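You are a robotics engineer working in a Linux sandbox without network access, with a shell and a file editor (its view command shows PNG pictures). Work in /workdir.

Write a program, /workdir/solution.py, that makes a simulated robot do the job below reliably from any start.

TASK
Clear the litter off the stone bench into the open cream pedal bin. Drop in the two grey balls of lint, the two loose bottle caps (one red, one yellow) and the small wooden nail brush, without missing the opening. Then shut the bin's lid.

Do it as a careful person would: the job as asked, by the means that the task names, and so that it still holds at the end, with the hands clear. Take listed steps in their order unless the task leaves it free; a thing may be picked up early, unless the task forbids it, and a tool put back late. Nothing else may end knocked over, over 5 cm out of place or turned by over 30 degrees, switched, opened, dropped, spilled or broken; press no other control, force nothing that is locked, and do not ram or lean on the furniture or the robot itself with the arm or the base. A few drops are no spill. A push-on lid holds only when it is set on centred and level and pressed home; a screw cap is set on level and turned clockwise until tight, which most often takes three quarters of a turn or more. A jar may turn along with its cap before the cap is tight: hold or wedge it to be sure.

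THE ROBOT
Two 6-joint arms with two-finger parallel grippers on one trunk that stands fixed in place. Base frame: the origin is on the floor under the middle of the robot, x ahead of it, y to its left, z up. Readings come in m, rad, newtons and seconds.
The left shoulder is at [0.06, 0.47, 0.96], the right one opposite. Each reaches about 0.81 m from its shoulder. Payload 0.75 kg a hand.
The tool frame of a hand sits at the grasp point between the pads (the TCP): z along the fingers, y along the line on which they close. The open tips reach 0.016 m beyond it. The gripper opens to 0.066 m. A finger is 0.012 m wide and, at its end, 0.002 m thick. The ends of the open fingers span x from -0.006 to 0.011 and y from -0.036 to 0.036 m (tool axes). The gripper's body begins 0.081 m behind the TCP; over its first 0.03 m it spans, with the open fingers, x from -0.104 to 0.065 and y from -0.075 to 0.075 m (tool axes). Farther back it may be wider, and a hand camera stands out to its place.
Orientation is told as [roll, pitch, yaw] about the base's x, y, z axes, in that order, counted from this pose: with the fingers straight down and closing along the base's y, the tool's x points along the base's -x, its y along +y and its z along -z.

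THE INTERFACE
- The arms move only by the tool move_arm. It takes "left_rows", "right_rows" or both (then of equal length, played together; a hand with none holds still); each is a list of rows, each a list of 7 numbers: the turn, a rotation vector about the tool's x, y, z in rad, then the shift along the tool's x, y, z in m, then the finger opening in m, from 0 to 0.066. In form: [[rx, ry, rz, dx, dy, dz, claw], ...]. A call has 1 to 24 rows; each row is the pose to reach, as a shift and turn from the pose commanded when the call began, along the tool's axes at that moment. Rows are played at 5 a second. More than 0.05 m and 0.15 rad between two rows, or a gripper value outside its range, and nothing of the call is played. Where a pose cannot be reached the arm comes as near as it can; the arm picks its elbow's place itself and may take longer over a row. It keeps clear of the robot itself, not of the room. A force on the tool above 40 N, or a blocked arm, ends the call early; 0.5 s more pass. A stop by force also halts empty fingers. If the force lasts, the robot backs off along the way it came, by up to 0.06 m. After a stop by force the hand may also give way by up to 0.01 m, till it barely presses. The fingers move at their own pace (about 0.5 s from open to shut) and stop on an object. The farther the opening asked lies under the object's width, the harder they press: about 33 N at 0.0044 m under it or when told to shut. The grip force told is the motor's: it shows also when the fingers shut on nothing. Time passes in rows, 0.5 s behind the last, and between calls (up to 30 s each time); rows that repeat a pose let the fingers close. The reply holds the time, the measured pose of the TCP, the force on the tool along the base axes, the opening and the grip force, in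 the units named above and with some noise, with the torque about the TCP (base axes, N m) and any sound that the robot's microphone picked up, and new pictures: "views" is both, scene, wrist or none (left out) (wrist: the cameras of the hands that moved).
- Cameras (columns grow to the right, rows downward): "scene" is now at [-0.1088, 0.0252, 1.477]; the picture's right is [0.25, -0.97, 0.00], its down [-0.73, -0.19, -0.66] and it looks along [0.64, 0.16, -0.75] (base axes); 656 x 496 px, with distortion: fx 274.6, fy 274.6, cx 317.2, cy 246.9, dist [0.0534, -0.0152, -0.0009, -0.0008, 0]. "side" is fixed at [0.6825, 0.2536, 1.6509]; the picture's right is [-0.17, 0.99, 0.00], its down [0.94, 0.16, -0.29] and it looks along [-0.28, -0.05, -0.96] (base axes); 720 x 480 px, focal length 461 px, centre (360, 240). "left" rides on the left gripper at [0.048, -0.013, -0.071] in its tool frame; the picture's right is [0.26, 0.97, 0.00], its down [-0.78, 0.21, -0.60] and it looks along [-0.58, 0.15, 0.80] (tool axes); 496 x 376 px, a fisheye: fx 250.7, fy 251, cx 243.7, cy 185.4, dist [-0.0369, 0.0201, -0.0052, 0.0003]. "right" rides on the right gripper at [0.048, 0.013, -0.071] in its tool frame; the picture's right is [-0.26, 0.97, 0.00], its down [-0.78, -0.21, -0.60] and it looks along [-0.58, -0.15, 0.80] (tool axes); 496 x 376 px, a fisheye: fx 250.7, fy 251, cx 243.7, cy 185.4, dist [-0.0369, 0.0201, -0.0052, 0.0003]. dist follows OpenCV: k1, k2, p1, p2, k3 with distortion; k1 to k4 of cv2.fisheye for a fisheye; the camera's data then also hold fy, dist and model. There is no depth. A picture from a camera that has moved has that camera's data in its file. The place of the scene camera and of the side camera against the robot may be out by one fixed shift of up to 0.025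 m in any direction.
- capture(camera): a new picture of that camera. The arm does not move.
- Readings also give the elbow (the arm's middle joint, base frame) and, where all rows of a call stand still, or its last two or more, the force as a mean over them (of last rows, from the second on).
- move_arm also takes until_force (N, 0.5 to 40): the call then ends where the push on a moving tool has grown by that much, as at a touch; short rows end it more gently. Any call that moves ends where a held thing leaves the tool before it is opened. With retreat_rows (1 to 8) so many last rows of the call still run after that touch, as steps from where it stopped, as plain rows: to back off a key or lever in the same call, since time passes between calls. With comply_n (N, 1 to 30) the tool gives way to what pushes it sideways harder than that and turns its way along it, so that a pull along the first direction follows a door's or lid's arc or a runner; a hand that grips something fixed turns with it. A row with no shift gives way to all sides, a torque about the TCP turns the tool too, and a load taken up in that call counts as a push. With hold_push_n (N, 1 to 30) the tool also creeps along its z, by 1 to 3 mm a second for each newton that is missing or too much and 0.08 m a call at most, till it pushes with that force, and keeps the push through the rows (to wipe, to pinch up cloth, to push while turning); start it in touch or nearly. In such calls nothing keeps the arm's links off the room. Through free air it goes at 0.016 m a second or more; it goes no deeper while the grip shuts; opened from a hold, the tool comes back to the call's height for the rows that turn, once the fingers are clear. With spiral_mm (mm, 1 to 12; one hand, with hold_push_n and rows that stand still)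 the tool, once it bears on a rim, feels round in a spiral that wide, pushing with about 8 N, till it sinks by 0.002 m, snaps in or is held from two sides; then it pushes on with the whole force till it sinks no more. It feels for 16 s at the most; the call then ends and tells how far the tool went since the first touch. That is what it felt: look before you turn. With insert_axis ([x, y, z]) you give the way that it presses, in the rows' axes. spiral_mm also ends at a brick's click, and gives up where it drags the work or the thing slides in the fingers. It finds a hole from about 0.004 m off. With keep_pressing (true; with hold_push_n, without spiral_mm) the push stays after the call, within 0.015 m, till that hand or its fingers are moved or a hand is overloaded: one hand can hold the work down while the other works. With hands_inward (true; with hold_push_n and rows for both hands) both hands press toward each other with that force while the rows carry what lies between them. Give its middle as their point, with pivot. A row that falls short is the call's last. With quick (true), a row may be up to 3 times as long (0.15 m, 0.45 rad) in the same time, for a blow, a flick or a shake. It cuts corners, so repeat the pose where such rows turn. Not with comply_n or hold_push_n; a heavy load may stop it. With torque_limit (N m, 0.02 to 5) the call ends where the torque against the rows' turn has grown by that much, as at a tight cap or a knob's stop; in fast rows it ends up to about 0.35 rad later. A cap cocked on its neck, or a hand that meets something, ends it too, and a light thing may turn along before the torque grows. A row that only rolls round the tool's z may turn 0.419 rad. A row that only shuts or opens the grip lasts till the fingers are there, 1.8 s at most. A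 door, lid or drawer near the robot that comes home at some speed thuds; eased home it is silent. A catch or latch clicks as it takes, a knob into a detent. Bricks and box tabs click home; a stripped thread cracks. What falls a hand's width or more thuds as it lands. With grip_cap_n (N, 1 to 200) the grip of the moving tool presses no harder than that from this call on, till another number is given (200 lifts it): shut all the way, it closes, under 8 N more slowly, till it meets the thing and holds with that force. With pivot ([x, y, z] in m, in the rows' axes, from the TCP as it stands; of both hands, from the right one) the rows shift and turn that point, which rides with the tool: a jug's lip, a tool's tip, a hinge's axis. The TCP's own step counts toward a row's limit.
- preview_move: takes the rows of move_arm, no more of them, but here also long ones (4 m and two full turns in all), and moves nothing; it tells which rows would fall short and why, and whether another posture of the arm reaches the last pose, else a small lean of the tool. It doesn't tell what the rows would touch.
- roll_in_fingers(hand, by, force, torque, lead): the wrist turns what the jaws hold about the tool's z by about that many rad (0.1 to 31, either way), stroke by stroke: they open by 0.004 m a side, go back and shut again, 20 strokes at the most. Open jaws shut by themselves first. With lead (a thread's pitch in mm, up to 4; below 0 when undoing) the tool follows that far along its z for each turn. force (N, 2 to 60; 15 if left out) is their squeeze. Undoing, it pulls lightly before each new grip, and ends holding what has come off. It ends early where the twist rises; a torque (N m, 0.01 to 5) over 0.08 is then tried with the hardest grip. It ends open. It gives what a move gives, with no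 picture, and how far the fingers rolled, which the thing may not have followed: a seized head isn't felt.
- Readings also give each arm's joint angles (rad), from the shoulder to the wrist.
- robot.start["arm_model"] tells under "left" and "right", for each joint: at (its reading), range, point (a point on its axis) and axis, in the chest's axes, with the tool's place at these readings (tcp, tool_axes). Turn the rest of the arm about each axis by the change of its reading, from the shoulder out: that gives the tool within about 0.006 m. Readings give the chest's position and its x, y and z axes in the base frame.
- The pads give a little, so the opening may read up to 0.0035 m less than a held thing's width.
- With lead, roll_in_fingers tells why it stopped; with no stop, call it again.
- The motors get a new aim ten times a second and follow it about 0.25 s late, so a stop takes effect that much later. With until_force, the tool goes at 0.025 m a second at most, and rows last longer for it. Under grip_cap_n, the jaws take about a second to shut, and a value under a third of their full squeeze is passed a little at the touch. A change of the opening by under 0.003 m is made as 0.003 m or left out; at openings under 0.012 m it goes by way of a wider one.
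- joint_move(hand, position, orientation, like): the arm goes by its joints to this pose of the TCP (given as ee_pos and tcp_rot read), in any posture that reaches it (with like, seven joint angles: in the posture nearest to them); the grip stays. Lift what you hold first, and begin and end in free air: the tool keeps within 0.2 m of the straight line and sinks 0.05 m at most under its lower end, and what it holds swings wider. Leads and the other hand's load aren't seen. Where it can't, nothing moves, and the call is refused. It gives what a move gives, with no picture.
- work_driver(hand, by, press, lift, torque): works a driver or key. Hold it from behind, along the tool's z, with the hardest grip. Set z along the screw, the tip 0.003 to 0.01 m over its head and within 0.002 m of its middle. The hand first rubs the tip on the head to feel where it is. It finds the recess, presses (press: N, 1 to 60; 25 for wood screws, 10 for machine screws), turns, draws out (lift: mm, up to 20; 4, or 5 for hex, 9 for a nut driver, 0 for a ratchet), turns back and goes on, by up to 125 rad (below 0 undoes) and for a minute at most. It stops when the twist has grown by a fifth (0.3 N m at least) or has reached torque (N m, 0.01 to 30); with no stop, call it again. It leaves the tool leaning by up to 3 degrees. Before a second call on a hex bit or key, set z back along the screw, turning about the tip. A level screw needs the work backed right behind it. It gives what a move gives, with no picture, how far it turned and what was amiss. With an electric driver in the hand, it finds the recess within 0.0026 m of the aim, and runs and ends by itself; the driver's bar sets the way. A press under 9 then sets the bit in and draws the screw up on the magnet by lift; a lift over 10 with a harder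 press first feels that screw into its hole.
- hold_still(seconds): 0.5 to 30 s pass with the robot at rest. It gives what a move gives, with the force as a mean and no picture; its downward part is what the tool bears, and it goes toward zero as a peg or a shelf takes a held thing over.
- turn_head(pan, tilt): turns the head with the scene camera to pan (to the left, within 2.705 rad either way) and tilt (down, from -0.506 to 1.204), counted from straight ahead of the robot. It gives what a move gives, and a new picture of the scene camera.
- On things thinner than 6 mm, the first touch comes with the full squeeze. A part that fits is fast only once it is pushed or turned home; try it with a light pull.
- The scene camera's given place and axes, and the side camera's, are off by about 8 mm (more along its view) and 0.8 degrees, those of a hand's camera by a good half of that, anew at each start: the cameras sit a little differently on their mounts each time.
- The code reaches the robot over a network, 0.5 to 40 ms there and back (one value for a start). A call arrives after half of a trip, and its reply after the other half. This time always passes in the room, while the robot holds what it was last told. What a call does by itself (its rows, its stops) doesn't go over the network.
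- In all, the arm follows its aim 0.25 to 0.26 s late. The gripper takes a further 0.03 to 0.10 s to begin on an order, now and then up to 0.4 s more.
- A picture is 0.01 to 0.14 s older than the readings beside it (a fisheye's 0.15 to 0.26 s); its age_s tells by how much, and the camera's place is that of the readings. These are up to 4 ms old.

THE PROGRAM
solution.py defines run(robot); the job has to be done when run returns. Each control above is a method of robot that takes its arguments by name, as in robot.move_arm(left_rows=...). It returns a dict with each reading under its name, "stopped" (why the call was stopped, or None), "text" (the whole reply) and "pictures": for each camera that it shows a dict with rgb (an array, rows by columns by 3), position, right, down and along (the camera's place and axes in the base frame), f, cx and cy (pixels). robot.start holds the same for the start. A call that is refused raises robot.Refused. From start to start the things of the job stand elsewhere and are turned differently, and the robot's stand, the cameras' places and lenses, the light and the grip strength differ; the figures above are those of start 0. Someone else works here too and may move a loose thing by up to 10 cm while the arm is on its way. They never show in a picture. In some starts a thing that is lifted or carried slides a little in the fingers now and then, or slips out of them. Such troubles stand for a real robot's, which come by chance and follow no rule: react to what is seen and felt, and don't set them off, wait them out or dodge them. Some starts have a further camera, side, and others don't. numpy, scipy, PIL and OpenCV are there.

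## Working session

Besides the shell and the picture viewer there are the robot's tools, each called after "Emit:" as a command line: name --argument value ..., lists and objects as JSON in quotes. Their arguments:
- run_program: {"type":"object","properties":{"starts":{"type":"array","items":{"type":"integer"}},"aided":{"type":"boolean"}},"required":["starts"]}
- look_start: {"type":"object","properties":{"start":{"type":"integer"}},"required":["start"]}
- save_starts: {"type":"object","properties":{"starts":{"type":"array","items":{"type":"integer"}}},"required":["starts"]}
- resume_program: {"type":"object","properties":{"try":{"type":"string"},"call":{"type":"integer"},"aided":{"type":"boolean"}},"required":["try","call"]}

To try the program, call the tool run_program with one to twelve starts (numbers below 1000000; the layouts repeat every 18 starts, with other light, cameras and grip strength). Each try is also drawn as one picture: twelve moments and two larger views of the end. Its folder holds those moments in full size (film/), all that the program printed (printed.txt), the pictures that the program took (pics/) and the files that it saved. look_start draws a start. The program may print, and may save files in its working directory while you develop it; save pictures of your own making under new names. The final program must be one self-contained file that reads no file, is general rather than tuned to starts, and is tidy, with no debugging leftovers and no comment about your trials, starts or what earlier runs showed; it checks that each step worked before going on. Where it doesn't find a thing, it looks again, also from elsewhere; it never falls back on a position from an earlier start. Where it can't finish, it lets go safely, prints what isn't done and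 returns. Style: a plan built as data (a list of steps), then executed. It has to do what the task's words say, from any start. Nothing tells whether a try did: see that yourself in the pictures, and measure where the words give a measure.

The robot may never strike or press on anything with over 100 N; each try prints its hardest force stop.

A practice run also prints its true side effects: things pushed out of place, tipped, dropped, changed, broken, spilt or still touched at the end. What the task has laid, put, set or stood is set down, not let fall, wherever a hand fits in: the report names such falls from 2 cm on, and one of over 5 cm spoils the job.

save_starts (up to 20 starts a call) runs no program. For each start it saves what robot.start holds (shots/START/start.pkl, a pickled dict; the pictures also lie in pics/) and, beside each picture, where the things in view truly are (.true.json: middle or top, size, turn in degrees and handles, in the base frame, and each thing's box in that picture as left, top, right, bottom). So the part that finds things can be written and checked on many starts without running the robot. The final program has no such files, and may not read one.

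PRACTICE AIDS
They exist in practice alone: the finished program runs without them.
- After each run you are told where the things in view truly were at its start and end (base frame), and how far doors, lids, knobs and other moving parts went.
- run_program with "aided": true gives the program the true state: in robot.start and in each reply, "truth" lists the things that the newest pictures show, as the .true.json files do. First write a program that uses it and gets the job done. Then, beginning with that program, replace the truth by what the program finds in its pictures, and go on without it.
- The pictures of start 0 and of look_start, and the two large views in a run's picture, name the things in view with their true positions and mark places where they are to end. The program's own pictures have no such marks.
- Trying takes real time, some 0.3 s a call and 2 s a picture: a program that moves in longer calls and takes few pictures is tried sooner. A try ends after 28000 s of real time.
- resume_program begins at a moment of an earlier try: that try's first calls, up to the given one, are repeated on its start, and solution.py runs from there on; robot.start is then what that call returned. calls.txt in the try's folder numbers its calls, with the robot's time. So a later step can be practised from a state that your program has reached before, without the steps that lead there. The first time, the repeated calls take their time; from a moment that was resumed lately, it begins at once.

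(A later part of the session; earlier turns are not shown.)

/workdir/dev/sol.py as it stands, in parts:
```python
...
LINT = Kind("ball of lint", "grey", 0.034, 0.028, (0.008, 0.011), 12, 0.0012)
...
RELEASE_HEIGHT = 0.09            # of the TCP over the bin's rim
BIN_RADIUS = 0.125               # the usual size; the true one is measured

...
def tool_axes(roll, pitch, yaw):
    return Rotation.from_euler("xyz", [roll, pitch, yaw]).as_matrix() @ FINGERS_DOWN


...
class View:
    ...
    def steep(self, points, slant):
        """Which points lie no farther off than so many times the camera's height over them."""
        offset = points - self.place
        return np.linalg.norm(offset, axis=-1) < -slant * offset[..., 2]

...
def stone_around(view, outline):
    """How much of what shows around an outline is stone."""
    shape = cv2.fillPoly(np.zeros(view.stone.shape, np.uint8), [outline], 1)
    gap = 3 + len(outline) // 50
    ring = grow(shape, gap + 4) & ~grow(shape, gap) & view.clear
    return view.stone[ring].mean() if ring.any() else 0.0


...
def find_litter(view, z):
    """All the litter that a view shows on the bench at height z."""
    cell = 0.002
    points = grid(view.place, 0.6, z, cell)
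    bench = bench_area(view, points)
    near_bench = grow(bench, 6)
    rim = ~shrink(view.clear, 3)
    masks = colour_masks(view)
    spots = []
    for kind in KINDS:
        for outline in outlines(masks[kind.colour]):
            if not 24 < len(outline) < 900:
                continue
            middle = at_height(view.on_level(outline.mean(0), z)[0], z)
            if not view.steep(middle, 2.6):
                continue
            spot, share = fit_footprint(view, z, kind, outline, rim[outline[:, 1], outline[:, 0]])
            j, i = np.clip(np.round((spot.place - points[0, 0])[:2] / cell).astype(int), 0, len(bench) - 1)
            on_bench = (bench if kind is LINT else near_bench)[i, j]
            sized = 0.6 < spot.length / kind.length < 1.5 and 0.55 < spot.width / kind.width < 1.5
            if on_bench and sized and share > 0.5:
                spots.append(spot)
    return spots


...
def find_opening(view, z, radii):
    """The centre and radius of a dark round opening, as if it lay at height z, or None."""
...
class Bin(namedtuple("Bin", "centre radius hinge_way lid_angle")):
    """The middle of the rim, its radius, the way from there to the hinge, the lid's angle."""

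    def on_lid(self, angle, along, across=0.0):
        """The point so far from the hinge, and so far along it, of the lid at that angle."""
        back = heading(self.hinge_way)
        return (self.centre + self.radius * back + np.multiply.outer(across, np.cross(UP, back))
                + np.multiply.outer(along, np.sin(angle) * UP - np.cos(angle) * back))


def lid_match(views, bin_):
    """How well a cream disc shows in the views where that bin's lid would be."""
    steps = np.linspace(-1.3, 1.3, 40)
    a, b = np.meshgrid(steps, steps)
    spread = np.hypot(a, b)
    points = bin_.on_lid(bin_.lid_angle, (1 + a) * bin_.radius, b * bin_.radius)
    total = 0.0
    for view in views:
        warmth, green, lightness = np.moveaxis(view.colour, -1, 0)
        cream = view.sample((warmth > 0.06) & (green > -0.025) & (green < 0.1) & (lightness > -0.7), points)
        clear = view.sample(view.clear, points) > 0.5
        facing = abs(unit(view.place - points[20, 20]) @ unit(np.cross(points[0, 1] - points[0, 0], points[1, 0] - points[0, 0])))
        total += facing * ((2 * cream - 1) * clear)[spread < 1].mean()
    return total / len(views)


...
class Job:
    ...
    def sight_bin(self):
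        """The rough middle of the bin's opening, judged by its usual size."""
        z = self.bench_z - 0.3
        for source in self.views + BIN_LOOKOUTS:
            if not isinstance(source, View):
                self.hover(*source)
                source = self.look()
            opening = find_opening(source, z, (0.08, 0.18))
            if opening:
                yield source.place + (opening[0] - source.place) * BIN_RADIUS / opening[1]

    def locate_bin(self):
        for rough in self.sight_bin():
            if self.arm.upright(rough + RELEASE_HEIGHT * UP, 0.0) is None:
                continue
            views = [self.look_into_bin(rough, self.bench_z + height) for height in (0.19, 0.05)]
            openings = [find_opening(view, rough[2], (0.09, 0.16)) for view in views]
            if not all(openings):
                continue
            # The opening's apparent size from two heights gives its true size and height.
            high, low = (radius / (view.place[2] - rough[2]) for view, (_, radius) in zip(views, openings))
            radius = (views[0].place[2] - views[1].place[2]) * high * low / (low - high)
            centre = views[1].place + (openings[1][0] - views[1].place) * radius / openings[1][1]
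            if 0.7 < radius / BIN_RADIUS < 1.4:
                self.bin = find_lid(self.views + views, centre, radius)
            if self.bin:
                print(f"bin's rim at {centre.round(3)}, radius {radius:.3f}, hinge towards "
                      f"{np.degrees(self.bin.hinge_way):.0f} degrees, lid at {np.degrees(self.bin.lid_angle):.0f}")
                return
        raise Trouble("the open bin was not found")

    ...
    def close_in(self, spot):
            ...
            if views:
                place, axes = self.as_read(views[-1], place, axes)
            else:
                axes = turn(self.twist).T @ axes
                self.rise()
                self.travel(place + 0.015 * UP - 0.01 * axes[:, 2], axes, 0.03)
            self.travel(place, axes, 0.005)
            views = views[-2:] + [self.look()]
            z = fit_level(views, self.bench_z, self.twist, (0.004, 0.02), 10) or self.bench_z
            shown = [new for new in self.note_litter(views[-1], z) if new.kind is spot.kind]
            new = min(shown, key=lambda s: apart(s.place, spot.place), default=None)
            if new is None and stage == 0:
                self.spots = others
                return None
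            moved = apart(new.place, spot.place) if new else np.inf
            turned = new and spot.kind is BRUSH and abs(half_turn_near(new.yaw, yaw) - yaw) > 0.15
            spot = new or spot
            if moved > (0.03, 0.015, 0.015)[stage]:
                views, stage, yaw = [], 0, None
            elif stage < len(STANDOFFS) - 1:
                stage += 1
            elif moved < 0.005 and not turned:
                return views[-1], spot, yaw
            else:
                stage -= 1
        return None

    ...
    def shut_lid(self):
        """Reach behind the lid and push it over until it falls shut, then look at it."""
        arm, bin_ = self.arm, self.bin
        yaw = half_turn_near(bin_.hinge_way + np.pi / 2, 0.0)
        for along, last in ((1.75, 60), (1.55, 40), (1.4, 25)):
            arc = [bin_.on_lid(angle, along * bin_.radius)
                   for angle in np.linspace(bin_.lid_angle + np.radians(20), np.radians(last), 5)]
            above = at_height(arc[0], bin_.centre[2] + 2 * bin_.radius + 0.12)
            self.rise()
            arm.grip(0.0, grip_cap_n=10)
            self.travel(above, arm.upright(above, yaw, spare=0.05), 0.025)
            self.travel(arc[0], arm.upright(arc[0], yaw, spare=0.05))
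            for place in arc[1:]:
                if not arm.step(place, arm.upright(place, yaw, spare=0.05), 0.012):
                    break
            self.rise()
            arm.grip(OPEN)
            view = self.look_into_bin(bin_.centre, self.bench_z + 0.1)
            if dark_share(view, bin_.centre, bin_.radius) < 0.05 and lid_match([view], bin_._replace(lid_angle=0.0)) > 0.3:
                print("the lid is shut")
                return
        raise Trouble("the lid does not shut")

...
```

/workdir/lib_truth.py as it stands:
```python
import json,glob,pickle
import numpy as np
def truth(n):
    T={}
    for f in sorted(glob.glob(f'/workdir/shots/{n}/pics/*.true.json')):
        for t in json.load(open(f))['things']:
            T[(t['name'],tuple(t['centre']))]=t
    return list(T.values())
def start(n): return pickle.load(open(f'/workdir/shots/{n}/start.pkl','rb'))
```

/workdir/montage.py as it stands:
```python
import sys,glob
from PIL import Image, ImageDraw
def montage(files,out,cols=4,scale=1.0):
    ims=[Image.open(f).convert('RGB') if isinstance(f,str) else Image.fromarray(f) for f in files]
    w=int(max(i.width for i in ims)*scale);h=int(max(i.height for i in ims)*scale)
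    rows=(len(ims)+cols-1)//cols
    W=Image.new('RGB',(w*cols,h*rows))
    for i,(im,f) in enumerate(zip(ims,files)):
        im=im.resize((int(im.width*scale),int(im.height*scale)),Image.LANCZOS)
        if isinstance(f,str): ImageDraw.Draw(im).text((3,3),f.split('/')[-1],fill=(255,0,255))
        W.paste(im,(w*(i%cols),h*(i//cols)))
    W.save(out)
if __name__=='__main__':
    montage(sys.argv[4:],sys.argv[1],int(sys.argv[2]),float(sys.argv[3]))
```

View /workdir/o.png

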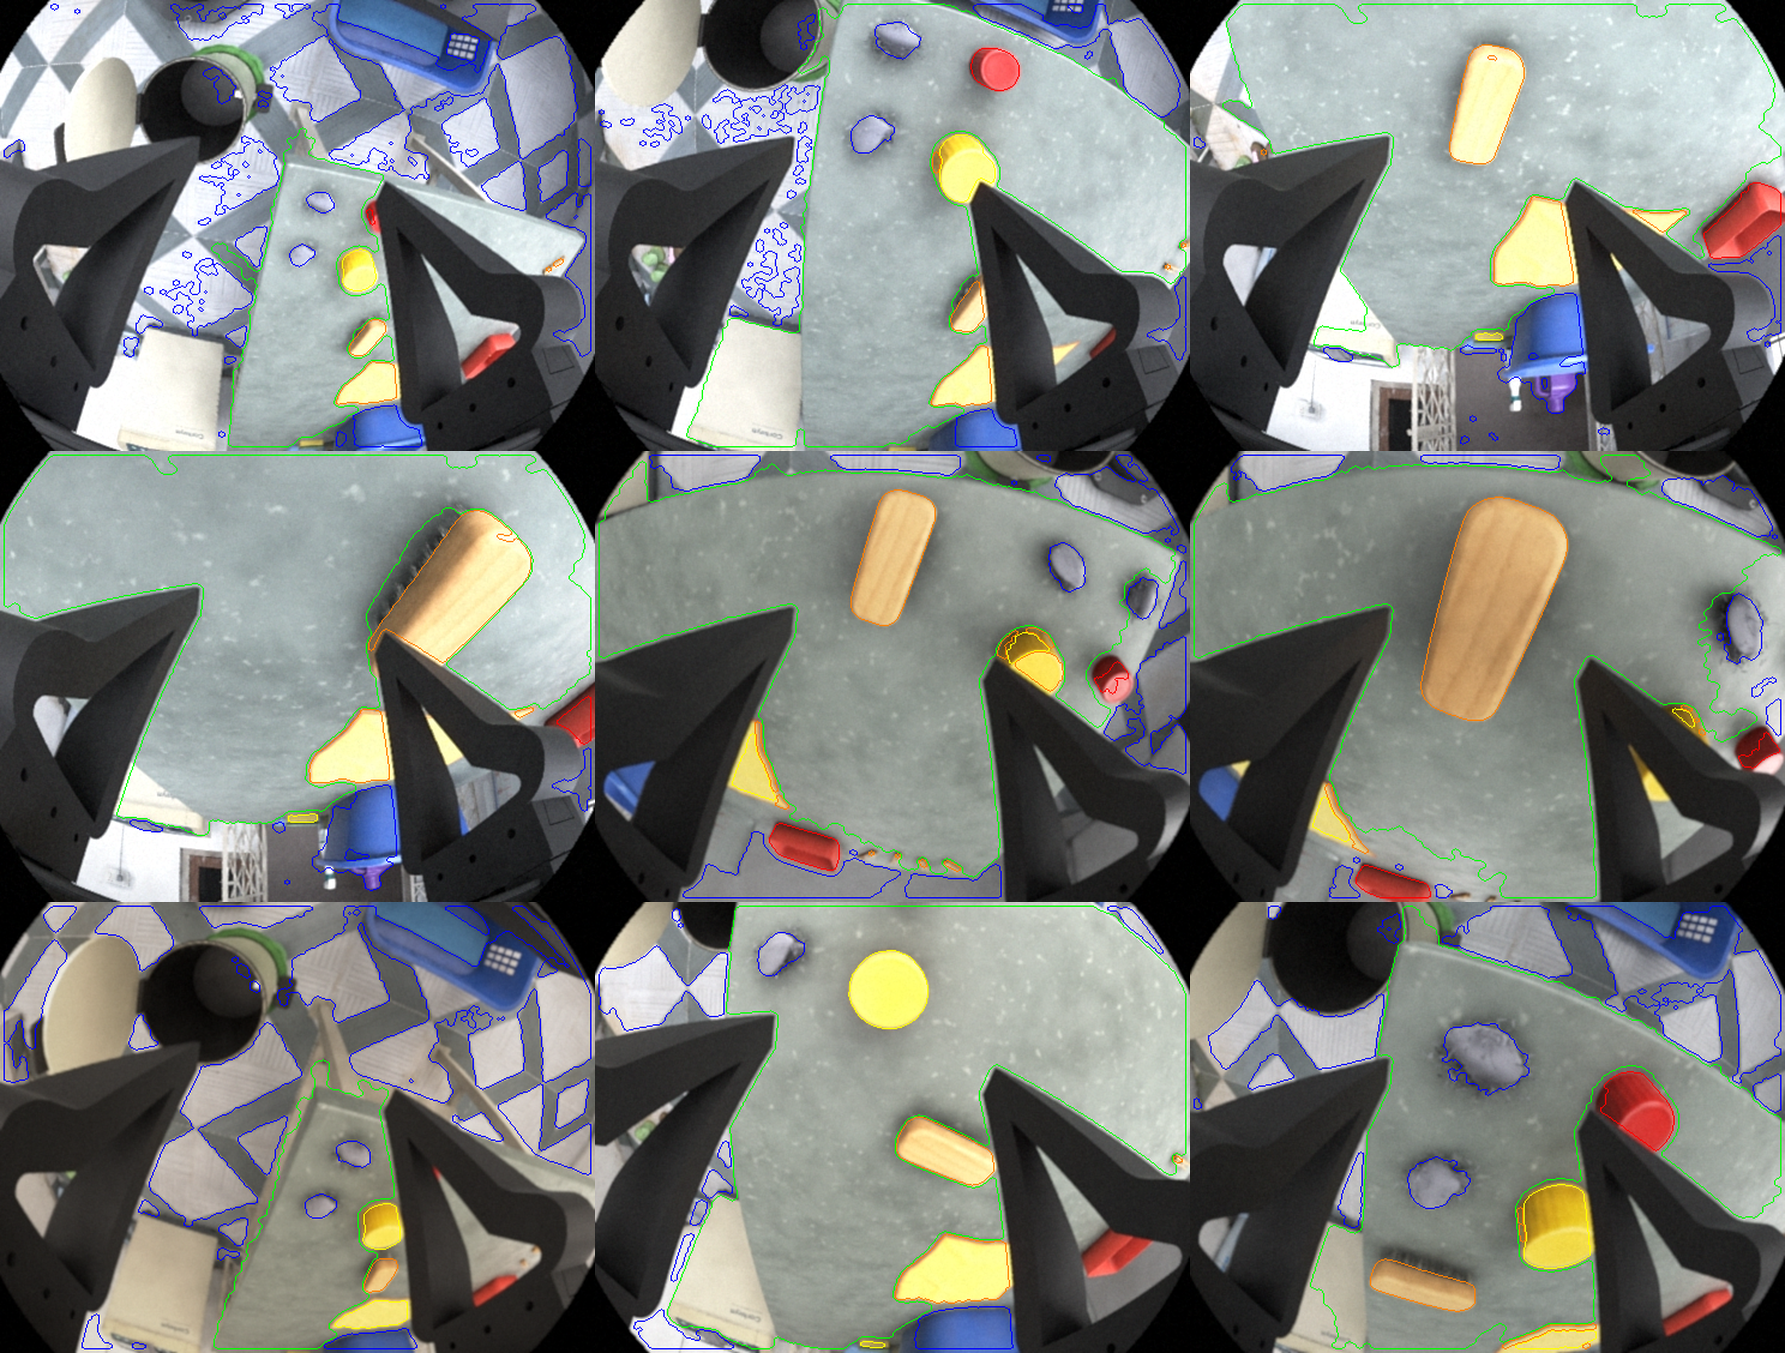

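```bash
cd /workdir && python3 - <<'EOF'
p='dev/sol.py'; s=open(p).read()
def rep(a,b,n=1):
    global s
    assert s.count(a)==n,(a,s.count(a))
    s=s.replace(a,b)
rep("BIN_RADIUS = 0.125               # the usual size; the true one is measured",
    "BIN_RADIUS = 0.113               # the opening's usual size; the true one is measured\nBIN_WALL = 0.012")
rep("""            if not view.steep(middle, 2.6):
                continue
""","""            if not view.steep(middle, 2.6) or stone_around(view, outline) < (0.6 if kind is LINT else 0.35):
                continue
""")
rep("""    \"\"\"The middle of the rim, its radius, the way from there to the hinge, the lid's angle.\"\"\"
""","""    \"\"\"The opening's middle and radius, the way from there to the hinge, the lid's angle.\"\"\"

    @property
    def lid_radius(self):
        return self.radius + BIN_WALL
""")
rep("return (self.centre + self.radius * back +","return (self.centre + self.lid_radius * back +")
rep("(1 + a) * bin_.radius, b * bin_.radius)","(1 + a) * bin_.lid_radius, b * bin_.lid_radius)")
rep("along * bin_.radius)","along * bin_.lid_radius)")
rep("bin_.centre[2] + 2 * bin_.radius + 0.12","bin_.centre[2] + 2 * bin_.lid_radius + 0.12")
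rep("find_opening(source, z, (0.08, 0.18))","find_opening(source, z, (0.07, 0.17))")
rep("find_opening(view, rough[2], (0.09, 0.16))","find_opening(view, rough[2], (0.08, 0.15))")
rep("self.twist, (0.004, 0.02), 10)","self.twist, (0.001, 0.02), 10)")
rep("""            spot = new or spot
""","""            spot = new._replace(whole=new.whole or spot.whole) if new else spot
""")
rep("""                return views[-1], spot, yaw
""","""                return (views[-1], spot, yaw) if spot.whole else None
""")
open(p,'w').write(s)
EOF
python3 dev/offline.py | grep -v bin | head -40; cp dev/sol.py solution.py
```

```text
runs/006_start11/log.pkl z 0.8493 [-1.2  1.7 -1.6] [0.032 0.042 5.065] 0.4
    grey[ 3 -1]36x27 grey[ 3 -1]36x27 red[ 2 -1]35x32 yellow[ 2 -1]48x44 wood[ 1 -5]92x37 yaw-1
    grey[ 4 -2]34x27 red[3 0]34x33 yellow[ 2 -1]49x47 wood[ 1 -4]92x37 yaw-1
    grey[ 2 -1]38x27 yellow[ 3 -2]50x48 wood~[ 1 -8]84x37 yaw-1
   pick z 0.8538 [-0.7  1.4 -1.4] grey[-2 -2]38x29 grey[ 2 -2]36x26 red~[-4 -5]30x21 yellow~[-3 -6]45x42
   pick z 0.854 [-1.   1.8 -1.3] grey[ 2 -2]37x28 red~[ 8 -3]25x25 yellow~[-3 -7]42x39
   pick z 0.8519 [-0.9  1.6 -1.6] grey~[-1  1]33x18 red[1 0]33x33 yellow[-1 -1]47x45
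   pick z 0.8567 [-1.2  1.9 -1.5] grey[0 6]37x25 yellow[-1 -1]45x44 wood~[-11 -10]85x32 yaw1
   pick z 0.8587 [-1.4  3.  -1. ] wood~[2 0]88x33 yaw-0
   lid [0.4, 0.13, 0.372] (np.float64(270.0), np.float64(94.0), np.float64(0.27)) 0.4
runs/006_start14/log.pkl z 0.8515 [-1.2 -0.2  0.8] [0.036 0.024 5.035] 0.3
    grey[ 2 -2]36x28 grey[ 2 -1]38x25 red[ 1 -2]33x32 yellow[ 1 -2]49x45 wood[-4 -4]92x37 yaw-1
    grey[ 2 -1]36x27 grey[ 2 -2]37x28 red[ 1 -2]33x32 yellow[ 0 -2]46x45 wood[-5 -3]91x36 yaw-1
    grey[ 2 -1]37x27 grey~[ 2 -2]35x28 red[ 2 -2]33x32 yellow~[ 0 -3]48x43 wood[-4 -4]91x34 yaw-0
   pick z 0.8526 [-0.9 -0.7  1. ] grey[-1  0]41x30 grey[ 2 -1]35x27 red~[-2 -4]31x28 yellow~[-3 -4]46x43
   pick z 0.8577 [-0.8 -0.2  0.9] grey[0 0]35x28 red~[ 5 -6]33x30 yellow~[-6 -9]35x30 wood[-20  -8]84x30 yaw-0
   pick z 0.8504 [-0.8 -0.6  1. ] grey[1 0]36x27 red[ 0 -1]33x33 yellow[-2 -2]47x45
   pick z 0.8548 [-0.7 -0.2  0.8] grey[1 4]37x25 yellow[-1 -2]45x45 wood[-15  -1]85x33 yaw-1
   pick z 0.8589 [-1.3 -1.2  1. ] wood[-3 -2]85x32 yaw-0
   lid [0.45, 0.18, 0.372] (np.float64(270.0), np.float64(90.0), np.float64(0.27)) 0.4
runs/006_start22/log.pkl z 0.8506 [-1.6  1.5  2. ] [0.013 0.049 4.95 ] 0.3
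    grey[-2 -6]37x28 grey[-2 -5]38x26 red[-2 -6]34x32 yellow[-2 -6]49x45 wood[-8 -7]91x37 yaw-0
    grey[-2 -5]37x27 grey[-1 -5]36x27 red[-2 -6]33x33 yellow[-3 -6]49x46 wood[-7 -7]92x37 yaw1
    grey[-2 -5]38x29 grey[ 0 -6]36x29 red[-1 -6]34x32 yellow~[-3 -6]49x47 wood[-8 -7]91x35 yaw1
   pick z 0.8512 [-0.3  0.6  2. ] grey[-1 -1]43x31 grey[ 1 -1]38x30 red~[ 0 -2]31x28 yellow~[-1 -3]47x45
   pick z 0.8589 [-1.   1.6  2. ] grey[-3 -2]36x28 red[ 4 -8]31x28 yellow~[ -7 -10]36x33 wood[-20  -6]82x31 yaw0
   pick z 0.8515 [-0.8  1.   2. ] grey[1 1]38x28 red[ 0 -1]33x33 yellow[-2 -2]46x45
   pick z 0.8603 [-0.7  1.4  1.9] grey[-3  7]36x25 yellow[-5 -2]43x41
   pick z 0.8563 [-1.2  0.7  2.3] wood[-1 -2]88x33 yaw0
   lid [0.45, 0.18, 0.372] (np.float64(270.0), np.float64(98.0), np.float64(0.34)) 0.4
runs/006_start34/log.pkl z 0.8494 [ 0.7  3.8 -1.8] [-0.056  0.029  5.268] 0.3
    grey[ 4 -3]36x27 grey[ 3 -3]36x25 red[ 2 -4]33x31 yellow[ 1 -3]47x41 wood[ 1 -3]95x35 yaw2
    grey[ 4 -2]37x28 grey[ 4 -4]35x26 red[ 2 -4]33x32 yellow[ 1 -3]49x45 wood[ 1 -3]95x34 yaw1
    grey[ 4 -3]38x27 grey[ 5 -4]35x27 red[ 3 -4]33x31 yellow~[ 2 -3]51x42 wood~[ 7 -4]78x33 yaw1
   pick z 0.8512 [ 1.2  3.5 -2. ] grey[ 0 -2]38x29 grey[ 2 -4]36x26 red~[-5 -4]32x23 yellow~[-1 -5]44x41
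   pick z 0.8546 [ 0.7  4.  -2. ] grey[ 1 -3]36x27 red~[ 3 -6]31x26 yellow~[-6 -8]43x38
   pick z 0.8505 [-0.3  3.8 -1.9] grey~[3 1]37x25 red[1 0]33x33 yellow[-1  1]48x46
   pick z 0.8549 [ 0.6  4.  -1.9] grey[3 5]37x24 yellow[0 0]46x45 wood~[-8 -3]89x32 yaw1
   pick z 0.8615 [ 0.7  4.  -2.1] wood~[-6 -4]76x32 yaw-2
   lid [0.45, 0.18, 0.372] (np.float64(273.0), np.float64(90.0), np.float64(0.29)) 0.4
```

Emit:
run_program --starts '[100]'

```text
start 100: the program ran to its end; ended at 316 s after 346 calls; force stops 0; side effects: nail brush on the floor; picture: runs/007_start100/film.png
truly, at the start (base frame, m): ball of lint middle [0.448, 0.421, 0.858]; pedal bin middle [0.45, 0.18, 0.372], turned 180.0 degrees; ball of lint middle [0.53, 0.417, 0.859]; lid middle [0.45, 0.5, 0.864], turned -90.0 degrees; lid middle [0.54, 0.5, 0.868], turned -90.0 degrees; nail brush middle [0.662, 0.497, 0.867], turned -17.0 degrees; pedal bin lid middle [0.45, 0.032, 0.674], turned to 94.0 degrees (shut 0.0, open 94.0)
truly, at the end (base frame, m): ball of lint middle [0.413, 0.109, 0.232]; pedal bin middle [0.45, 0.18, 0.372], turned 180.0 degrees; ball of lint middle [0.427, 0.146, 0.232]; lid middle [0.449, 0.222, 0.238], turned -84.0 degrees; lid middle [0.447, 0.181, 0.253], turned -92.0 degrees; nail brush middle [-0.243, 0.562, 0.018], turned -162.0 degrees; pedal bin lid middle [0.45, 0.032, 0.674], turned to 94.0 degrees (shut 0.0, open 94.0)
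truly, parts that move: pedal bin lid turns from 0 (shut) to 94 (open) degrees: 94 at the start, 94 to 94 on the way, 94 at the end; pedal turns from 0 (shut) to 6 (open) degrees: -0 at the start, -0 to -0 on the way, -0 at the end
int, yellow cap, nail brush
bin's rim at [0.437 0.169 0.489], radius 0.129, hinge towards 279 degrees, lid at 110
ball of lint at [0.453 0.417 0.834], reached within [-0.5 -0.5 12. ] mm
the ball of lint is in the bin
ball of lint at [0.535 0.414 0.834], reached within [-0.8 -1.8 13.2] mm
the ball of lint is not between the fingers
ball of lint at [0.536 0.414 0.834], reached within [ 0.6  0.6 15.6] mm
the ball of lint is not between the fingers
ball of lint at [0.536 0.415 0.833], reached within [ 0.3 -0.6 18.6] mm
the ball of lint is not between the fingers
ball of lint at [0.535 0.414 0.835], reached within [-0.2 -0.3 11.6] mm
the ball of lint is in the bin
red cap at [0.456 0.5   0.834], reached within [ 0.  -0.2 10.3] mm
the red cap is in the bin
yellow cap at [0.545 0.503 0.834], reached within [ 2.4  1.1 13.1] mm
the yellow cap is not between the fingers
yellow cap at [0.545 0.502 0.834], reached within [ 0.2 -0.4 11. ] mm
the yellow cap is in the bin
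nail brush at [0.671 0.5   0.833], reached within [-10.3  -1.4  31.2] mm
the nail brush is not between the fingers
nail brush at [0.673 0.499 0.836], reached within [-12.3   4.1  35.6] mm
the nail brush is not between the fingers
nail brush at [0.67  0.498 0.834], reached within [-5.9  1.4 13.2] mm
the nail brush is not between the fingers
nail brush at [0.671 0.498 0.834], reached within [-11.7   1.3  20.4] mm
the nail brush is not between the fingers
nail brush at [0.671 0.498 0.835], reached within [-9.7  1.4 14.8] mm
the nail brush is not between the fingers
nail brush at [0.672 0.498 0.836], reached within [-9.9  1.7 23.3] mm
the nail brush is not between the fingers
nail brush at [0.672 0.498 0.833], reached within [-4.6  1.  16.3] mm
the nail brush is not between the fingers
nail brush at [0.676 0.499 0.833], reached within [-5.8  3.2 14.7] mm
the nail brush is not between the fingers
nail brush at [0.674 0.498 0.834], reached within [-2.7  3.5 17.6] mm
the nail brush is not between the fingers
nail brush at [0.673 0.498 0.835], reached within [-7.9  1.  22.6] mm
the nail brush is not between the fingers
nail brush at [0.669 0.498 0.836], reached within [-10.5   2.4  24.4] mm
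the nail brush is not between the fingers
nail brush at [0.672 0.499 0.834], reached within [-7.3  2.5 14.2] mm
the nail brush is not between the fingers
nail brush at [0.67  0.498 0.836], reached within [-5.1 -0.9  4. ] mm
cannot check bench: the bin's opening is not below the hand
not done: check bench; shut lid; withdraw
```

```bash
cd /workdir && head -5 runs/007_start100/printed.txt; ls runs/007_start100 runs/007_start100/pics | head -40; head -60 runs/007_start100/calls.txt | cut -c1-220
```

```text
bench at height 0.834 with: ball of lint, red cap, ball of lint, yellow cap, nail brush
bin's rim at [0.437 0.169 0.489], radius 0.129, hinge towards 279 degrees, lid at 110
ball of lint at [0.453 0.417 0.834], reached within [-0.5 -0.5 12. ] mm
the ball of lint is in the bin
ball of lint at [0.535 0.414 0.834], reached within [-0.8 -1.8 13.2] mm
runs/007_start100:
calls.txt
film
film.png
pics
printed.txt
solution.py

runs/007_start100/pics:
000_left.json
000_left.png
000_right.json
000_right.png
000_scene.json
000_scene.png
000_side.json
000_side.png
003_left.json
003_left.png
006_left.json
006_left.png
008_left.json
008_left.png
010_left.json
010_left.png
012_left.json
012_left.png
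015_left.json
015_left.png
017_left.json
017_left.png
023_left.json
023_left.png
025_left.json
025_left.png
027_left.json
027_left.png
030_left.json
030_left.png
037_left.json
1 1.2 s move_arm
2 3.9 s move_arm
3 4.0 s capture
4 5.1 s move_arm
5 5.1 s capture
6 6.3 s move_arm
7 6.3 s capture
8 7.6 s move_arm
9 7.6 s capture
10 9.0 s move_arm
11 9.0 s capture
12 12.9 s move_arm
13 13.0 s capture
14 14.3 s move_arm
15 14.3 s capture
16 15.8 s move_arm
17 17.8 s move_arm
18 18.5 s move_arm
19 19.2 s move_arm
20 19.2 s capture
21 20.2 s move_arm
22 20.3 s capture
23 21.4 s move_arm
24 21.4 s capture
25 23.9 s move_arm
26 23.9 s capture
27 29.0 s move_arm
28 30.1 s move_arm
29 32.2 s move_arm
30 34.6 s move_arm
31 34.6 s capture
32 37.9 s move_arm
33 39.5 s move_arm
34 39.5 s capture
35 42.2 s move_arm
36 42.9 s move_arm
37 45.0 s move_arm
38 46.0 s move_arm
39 46.7 s move_arm
40 46.7 s capture
41 47.7 s move_arm
42 47.7 s capture
43 48.8 s move_arm
44 48.8 s capture
45 51.5 s move_arm
46 51.5 s capture
47 52.6 s move_arm
48 53.5 s move_arm
49 54.4 s move_arm
50 55.1 s move_arm
51 55.1 s capture
52 56.1 s move_arm
53 57.0 s move_arm
54 57.0 s capture
55 57.9 s move_arm
56 57.9 s capture
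57 60.7 s move_arm
58 60.7 s capture
59 61.9 s move_arm
60 63.0 s move_arm
```

View /workdir/runs/007_start100/film.png

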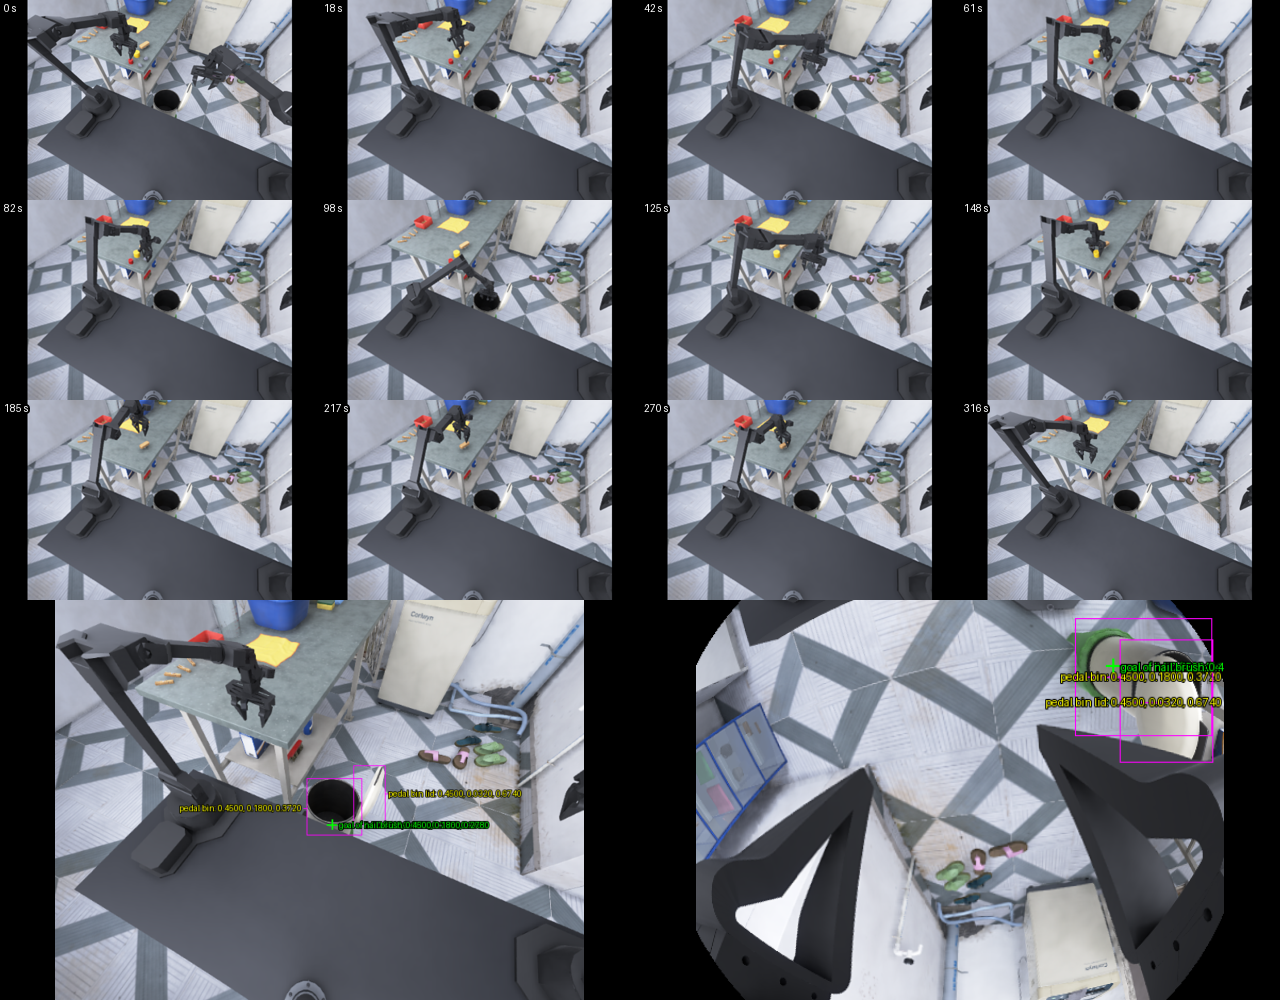

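```bash
cd /workdir && cat dev/base.py; cat runs/007_start100/pics/006_left.json; ls runs/007_start100/pics/*left.png | wc -l; tail -30 runs/007_start100/calls.txt | tr '\n' ';'; F=$(ls runs/007_start100/pics/*left.png); python3 montage.py o.png 4 0.9 $(echo "$F" | head -8) $(echo "$F" | tail -4)
```

```text
import pickle, numpy as np
from scipy.spatial.transform import Rotation as Rot
DOWN=np.diag([-1.,1.,-1.])
def rpy(r,p,y): return Rot.from_euler('xyz',[r,p,y]).as_matrix()@DOWN
LOG=[]
class Hand:
    def __init__(s,robot,side):
        s.robot=robot;s.side=side;s.r=robot.start;s.claw=0.066
    @property
    def p(s): return np.array(s.r[s.side+'_ee_pos'])
    @property
    def R(s): return rpy(*s.r[s.side+'_tcp_rot'])
    def rows(s,p,R,step=0.04,turn=0.12,claw=None):
        d=s.R.T@(np.array(p)-s.p); w=Rot.from_matrix(s.R.T@R).as_rotvec()
        n=int(max(1,np.ceil(np.linalg.norm(d)/step),np.ceil(np.linalg.norm(w)/turn)))
        return [[*map(float,w*(i+1)/n),*map(float,d*(i+1)/n),s.claw] for i in range(n)]
    def go(s,p,R=None,step=0.04,tag='',**kw):
        R=s.R if R is None else R
        rows=s.rows(p,R,step)[:24]
        s.r=s.robot.move_arm(**{s.side+'_rows':rows},**kw)
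        s.show(tag,np.array(p),R)
        return s.r
    def grip(s,w,**kw):
        s.claw=w
        s.r=s.robot.move_arm(**{s.side+'_rows':[[0,0,0,0,0,0,w]]*2},**kw)
        s.show('grip')
    def show(s,tag,p=None,R=None):
        r=s.r;h=s.side
        e='' if p is None else f' err {((s.p-p)*1000).round(1)} {np.degrees(Rot.from_matrix(s.R@R.T).as_rotvec()).round(1)}'
        print(f"{tag} t={r['clock']} p={s.p}{e} F={r[h+'_contact_force']} w={r[h+'_width']} g={r[h+'_finger_force']} stop={r['stopped']}")
    def snap(s,tag,cam=None):
        r=s.robot.capture(camera=cam or s.side)
        LOG.append((tag,r,s.r)); return r
def dump():
    pickle.dump(LOG,open('log.pkl','wb'))
def pose_R(p,yaw,side='left',lim=0.575):
    sh=np.array([0.06,0.47 if side=='left' else -0.47,0.96])
    d=np.array(p)-sh; u=np.array([d[0],d[1],0]);u/=np.linalg.norm(u)
    ax=np.cross([0,0,-1.],u)
    for a in np.radians(np.arange(0,70,1.)):
        R=Rot.from_rotvec(ax*a).as_matrix()@rpy(0,0,yaw)
        if np.linalg.norm(d-0.2*R[:,2])<lim: break
    return R
{"position": [0.3113, 0.4077, 1.1229], "right": [-0.2553, 0.9668, 0.0104], "down": [0.7908, 0.2027, 0.5776], "along": [0.5563, 0.1557, -0.8163], "f": 250.7, "cx": 243.7, "cy": 185.4, "fy": 251.0, "dist": [-0.0369, 0.0201, -0.0052, 0.0003], "model": "fisheye", "age_s": 0.221}108
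317 283.9 s capture;318 284.8 s move_arm;319 284.9 s capture;320 287.2 s move_arm;321 287.2 s capture;322 288.4 s move_arm;323 289.5 s move_arm;324 290.2 s move_arm;325 290.2 s capture;326 291.3 s move_arm;327 292.0 s move_arm;328 292.7 s move_arm;329 292.7 s capture;330 293.7 s move_arm;331 294.4 s move_arm;332 294.4 s capture;333 296.8 s move_arm;334 296.8 s capture;335 298.1 s move_arm;336 299.3 s move_arm;337 301.6 s move_arm;338 303.9 s move_arm;339 303.9 s capture;340 305.1 s move_arm;341 305.1 s capture;342 306.2 s move_arm;343 308.6 s move_arm;344 313.3 s move_arm;345 314.6 s move_arm;346 315.5 s move_arm;
```

View /workdir/o.png

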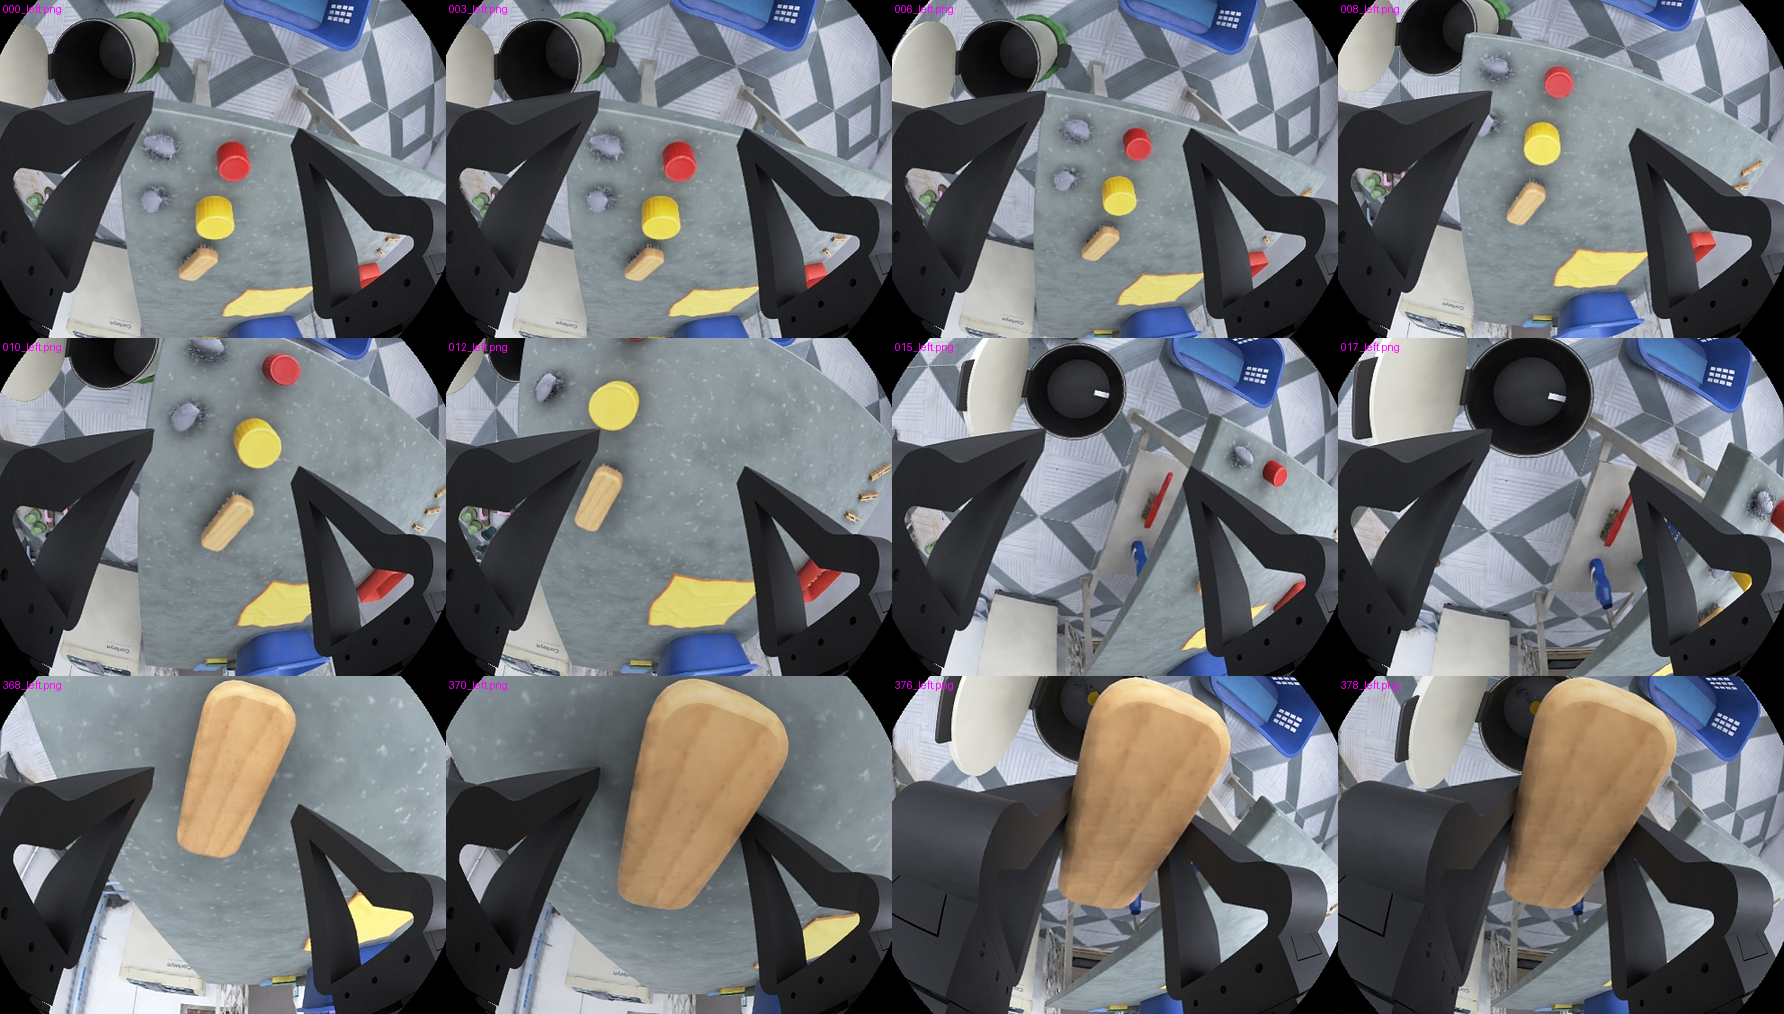

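```bash
cd /workdir && cat > dev/replay.py <<'EOF'
import sys,json,glob,os; sys.path.insert(0,'/workdir'); sys.path.insert(0,'/workdir/dev')
from sol import *
from PIL import Image
from montage import montage
import lib_truth
np.set_printoptions(suppress=True,linewidth=180,precision=4)
def _nominal():
    st=lib_truth.start(0); p=st['pictures']['left']
    T=tool_axes(*st['left_tcp_rot']); A=np.column_stack([p['right'],p['down'],p['along']])
    return T.T@A, T.T@(np.array(p['position'])-st['left_ee_pos'])
def nominal():
    As=[];ls=[]
    for s in range(12):
        st=lib_truth.start(s); p=st['pictures']['left']
        T=tool_axes(*st['left_tcp_rot']); A=np.column_stack([p['right'],p['down'],p['along']])
        As.append(T.T@A); ls.append(T.T@(np.array(p['position'])-st['left_ee_pos']))
    return np.array(As),np.array(ls)
if __name__=='__main__':
    As,ls=nominal(); print(ls); print(np.degrees((Rotation.from_matrix(As)*Rotation.from_matrix(As[0]).inv()).as_rotvec()))
EOF
python3 dev/replay.py; cat runs/007_start100/pics/000_left.json; echo; cat runs/007_start100/pics/003_left.json
```

```text
[[ 0.0476 -0.0125 -0.0708]
 [ 0.0485 -0.0124 -0.0708]
 [ 0.0485 -0.0121 -0.0706]
 [ 0.0475 -0.0131 -0.0706]
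 [ 0.0483 -0.0132 -0.0708]
 [ 0.0474 -0.0122 -0.0707]
 [ 0.0483 -0.0132 -0.0707]
 [ 0.0486 -0.0127 -0.0709]
 [ 0.0472 -0.0125 -0.0709]
 [ 0.0484 -0.0125 -0.0704]
 [ 0.0484 -0.0135 -0.0711]
 [ 0.0483 -0.0123 -0.0707]]
[[ 0.      0.      0.    ]
 [-0.0081 -0.1628  0.1066]
 [ 0.0129  0.0046  0.0717]
 [ 0.0325 -0.0003  0.15  ]
 [ 0.0195 -0.069   0.147 ]
 [-0.0085  0.0253  0.0008]
 [-0.0023 -0.061   0.081 ]
 [-0.0171  0.063   0.0502]
 [ 0.0838  0.0124  0.0202]
 [ 0.1446 -0.0192 -0.0427]
 [ 0.0654 -0.1095  0.03  ]
 [ 0.0851 -0.1114 -0.0921]]
{"position": [0.3115, 0.4399, 1.0613], "right": [-0.2531, 0.9674, 0.0018], "down": [0.7808, 0.2032, 0.5907], "along": [0.5711, 0.151, -0.8069], "f": 250.7, "cx": 243.7, "cy": 185.4, "fy": 251.0, "dist": [-0.0369, 0.0201, -0.0052, 0.0003], "model": "fisheye", "age_s": 0.202}
{"position": [0.3114, 0.4398, 1.0612], "right": [-0.2528, 0.9675, 0.0016], "down": [0.7806, 0.203, 0.591], "along": [0.5715, 0.1508, -0.8066], "f": 250.7, "cx": 243.7, "cy": 185.4, "fy": 251.0, "dist": [-0.0369, 0.0201, -0.0052, 0.0003], "model": "fisheye", "age_s": 0.221}
```

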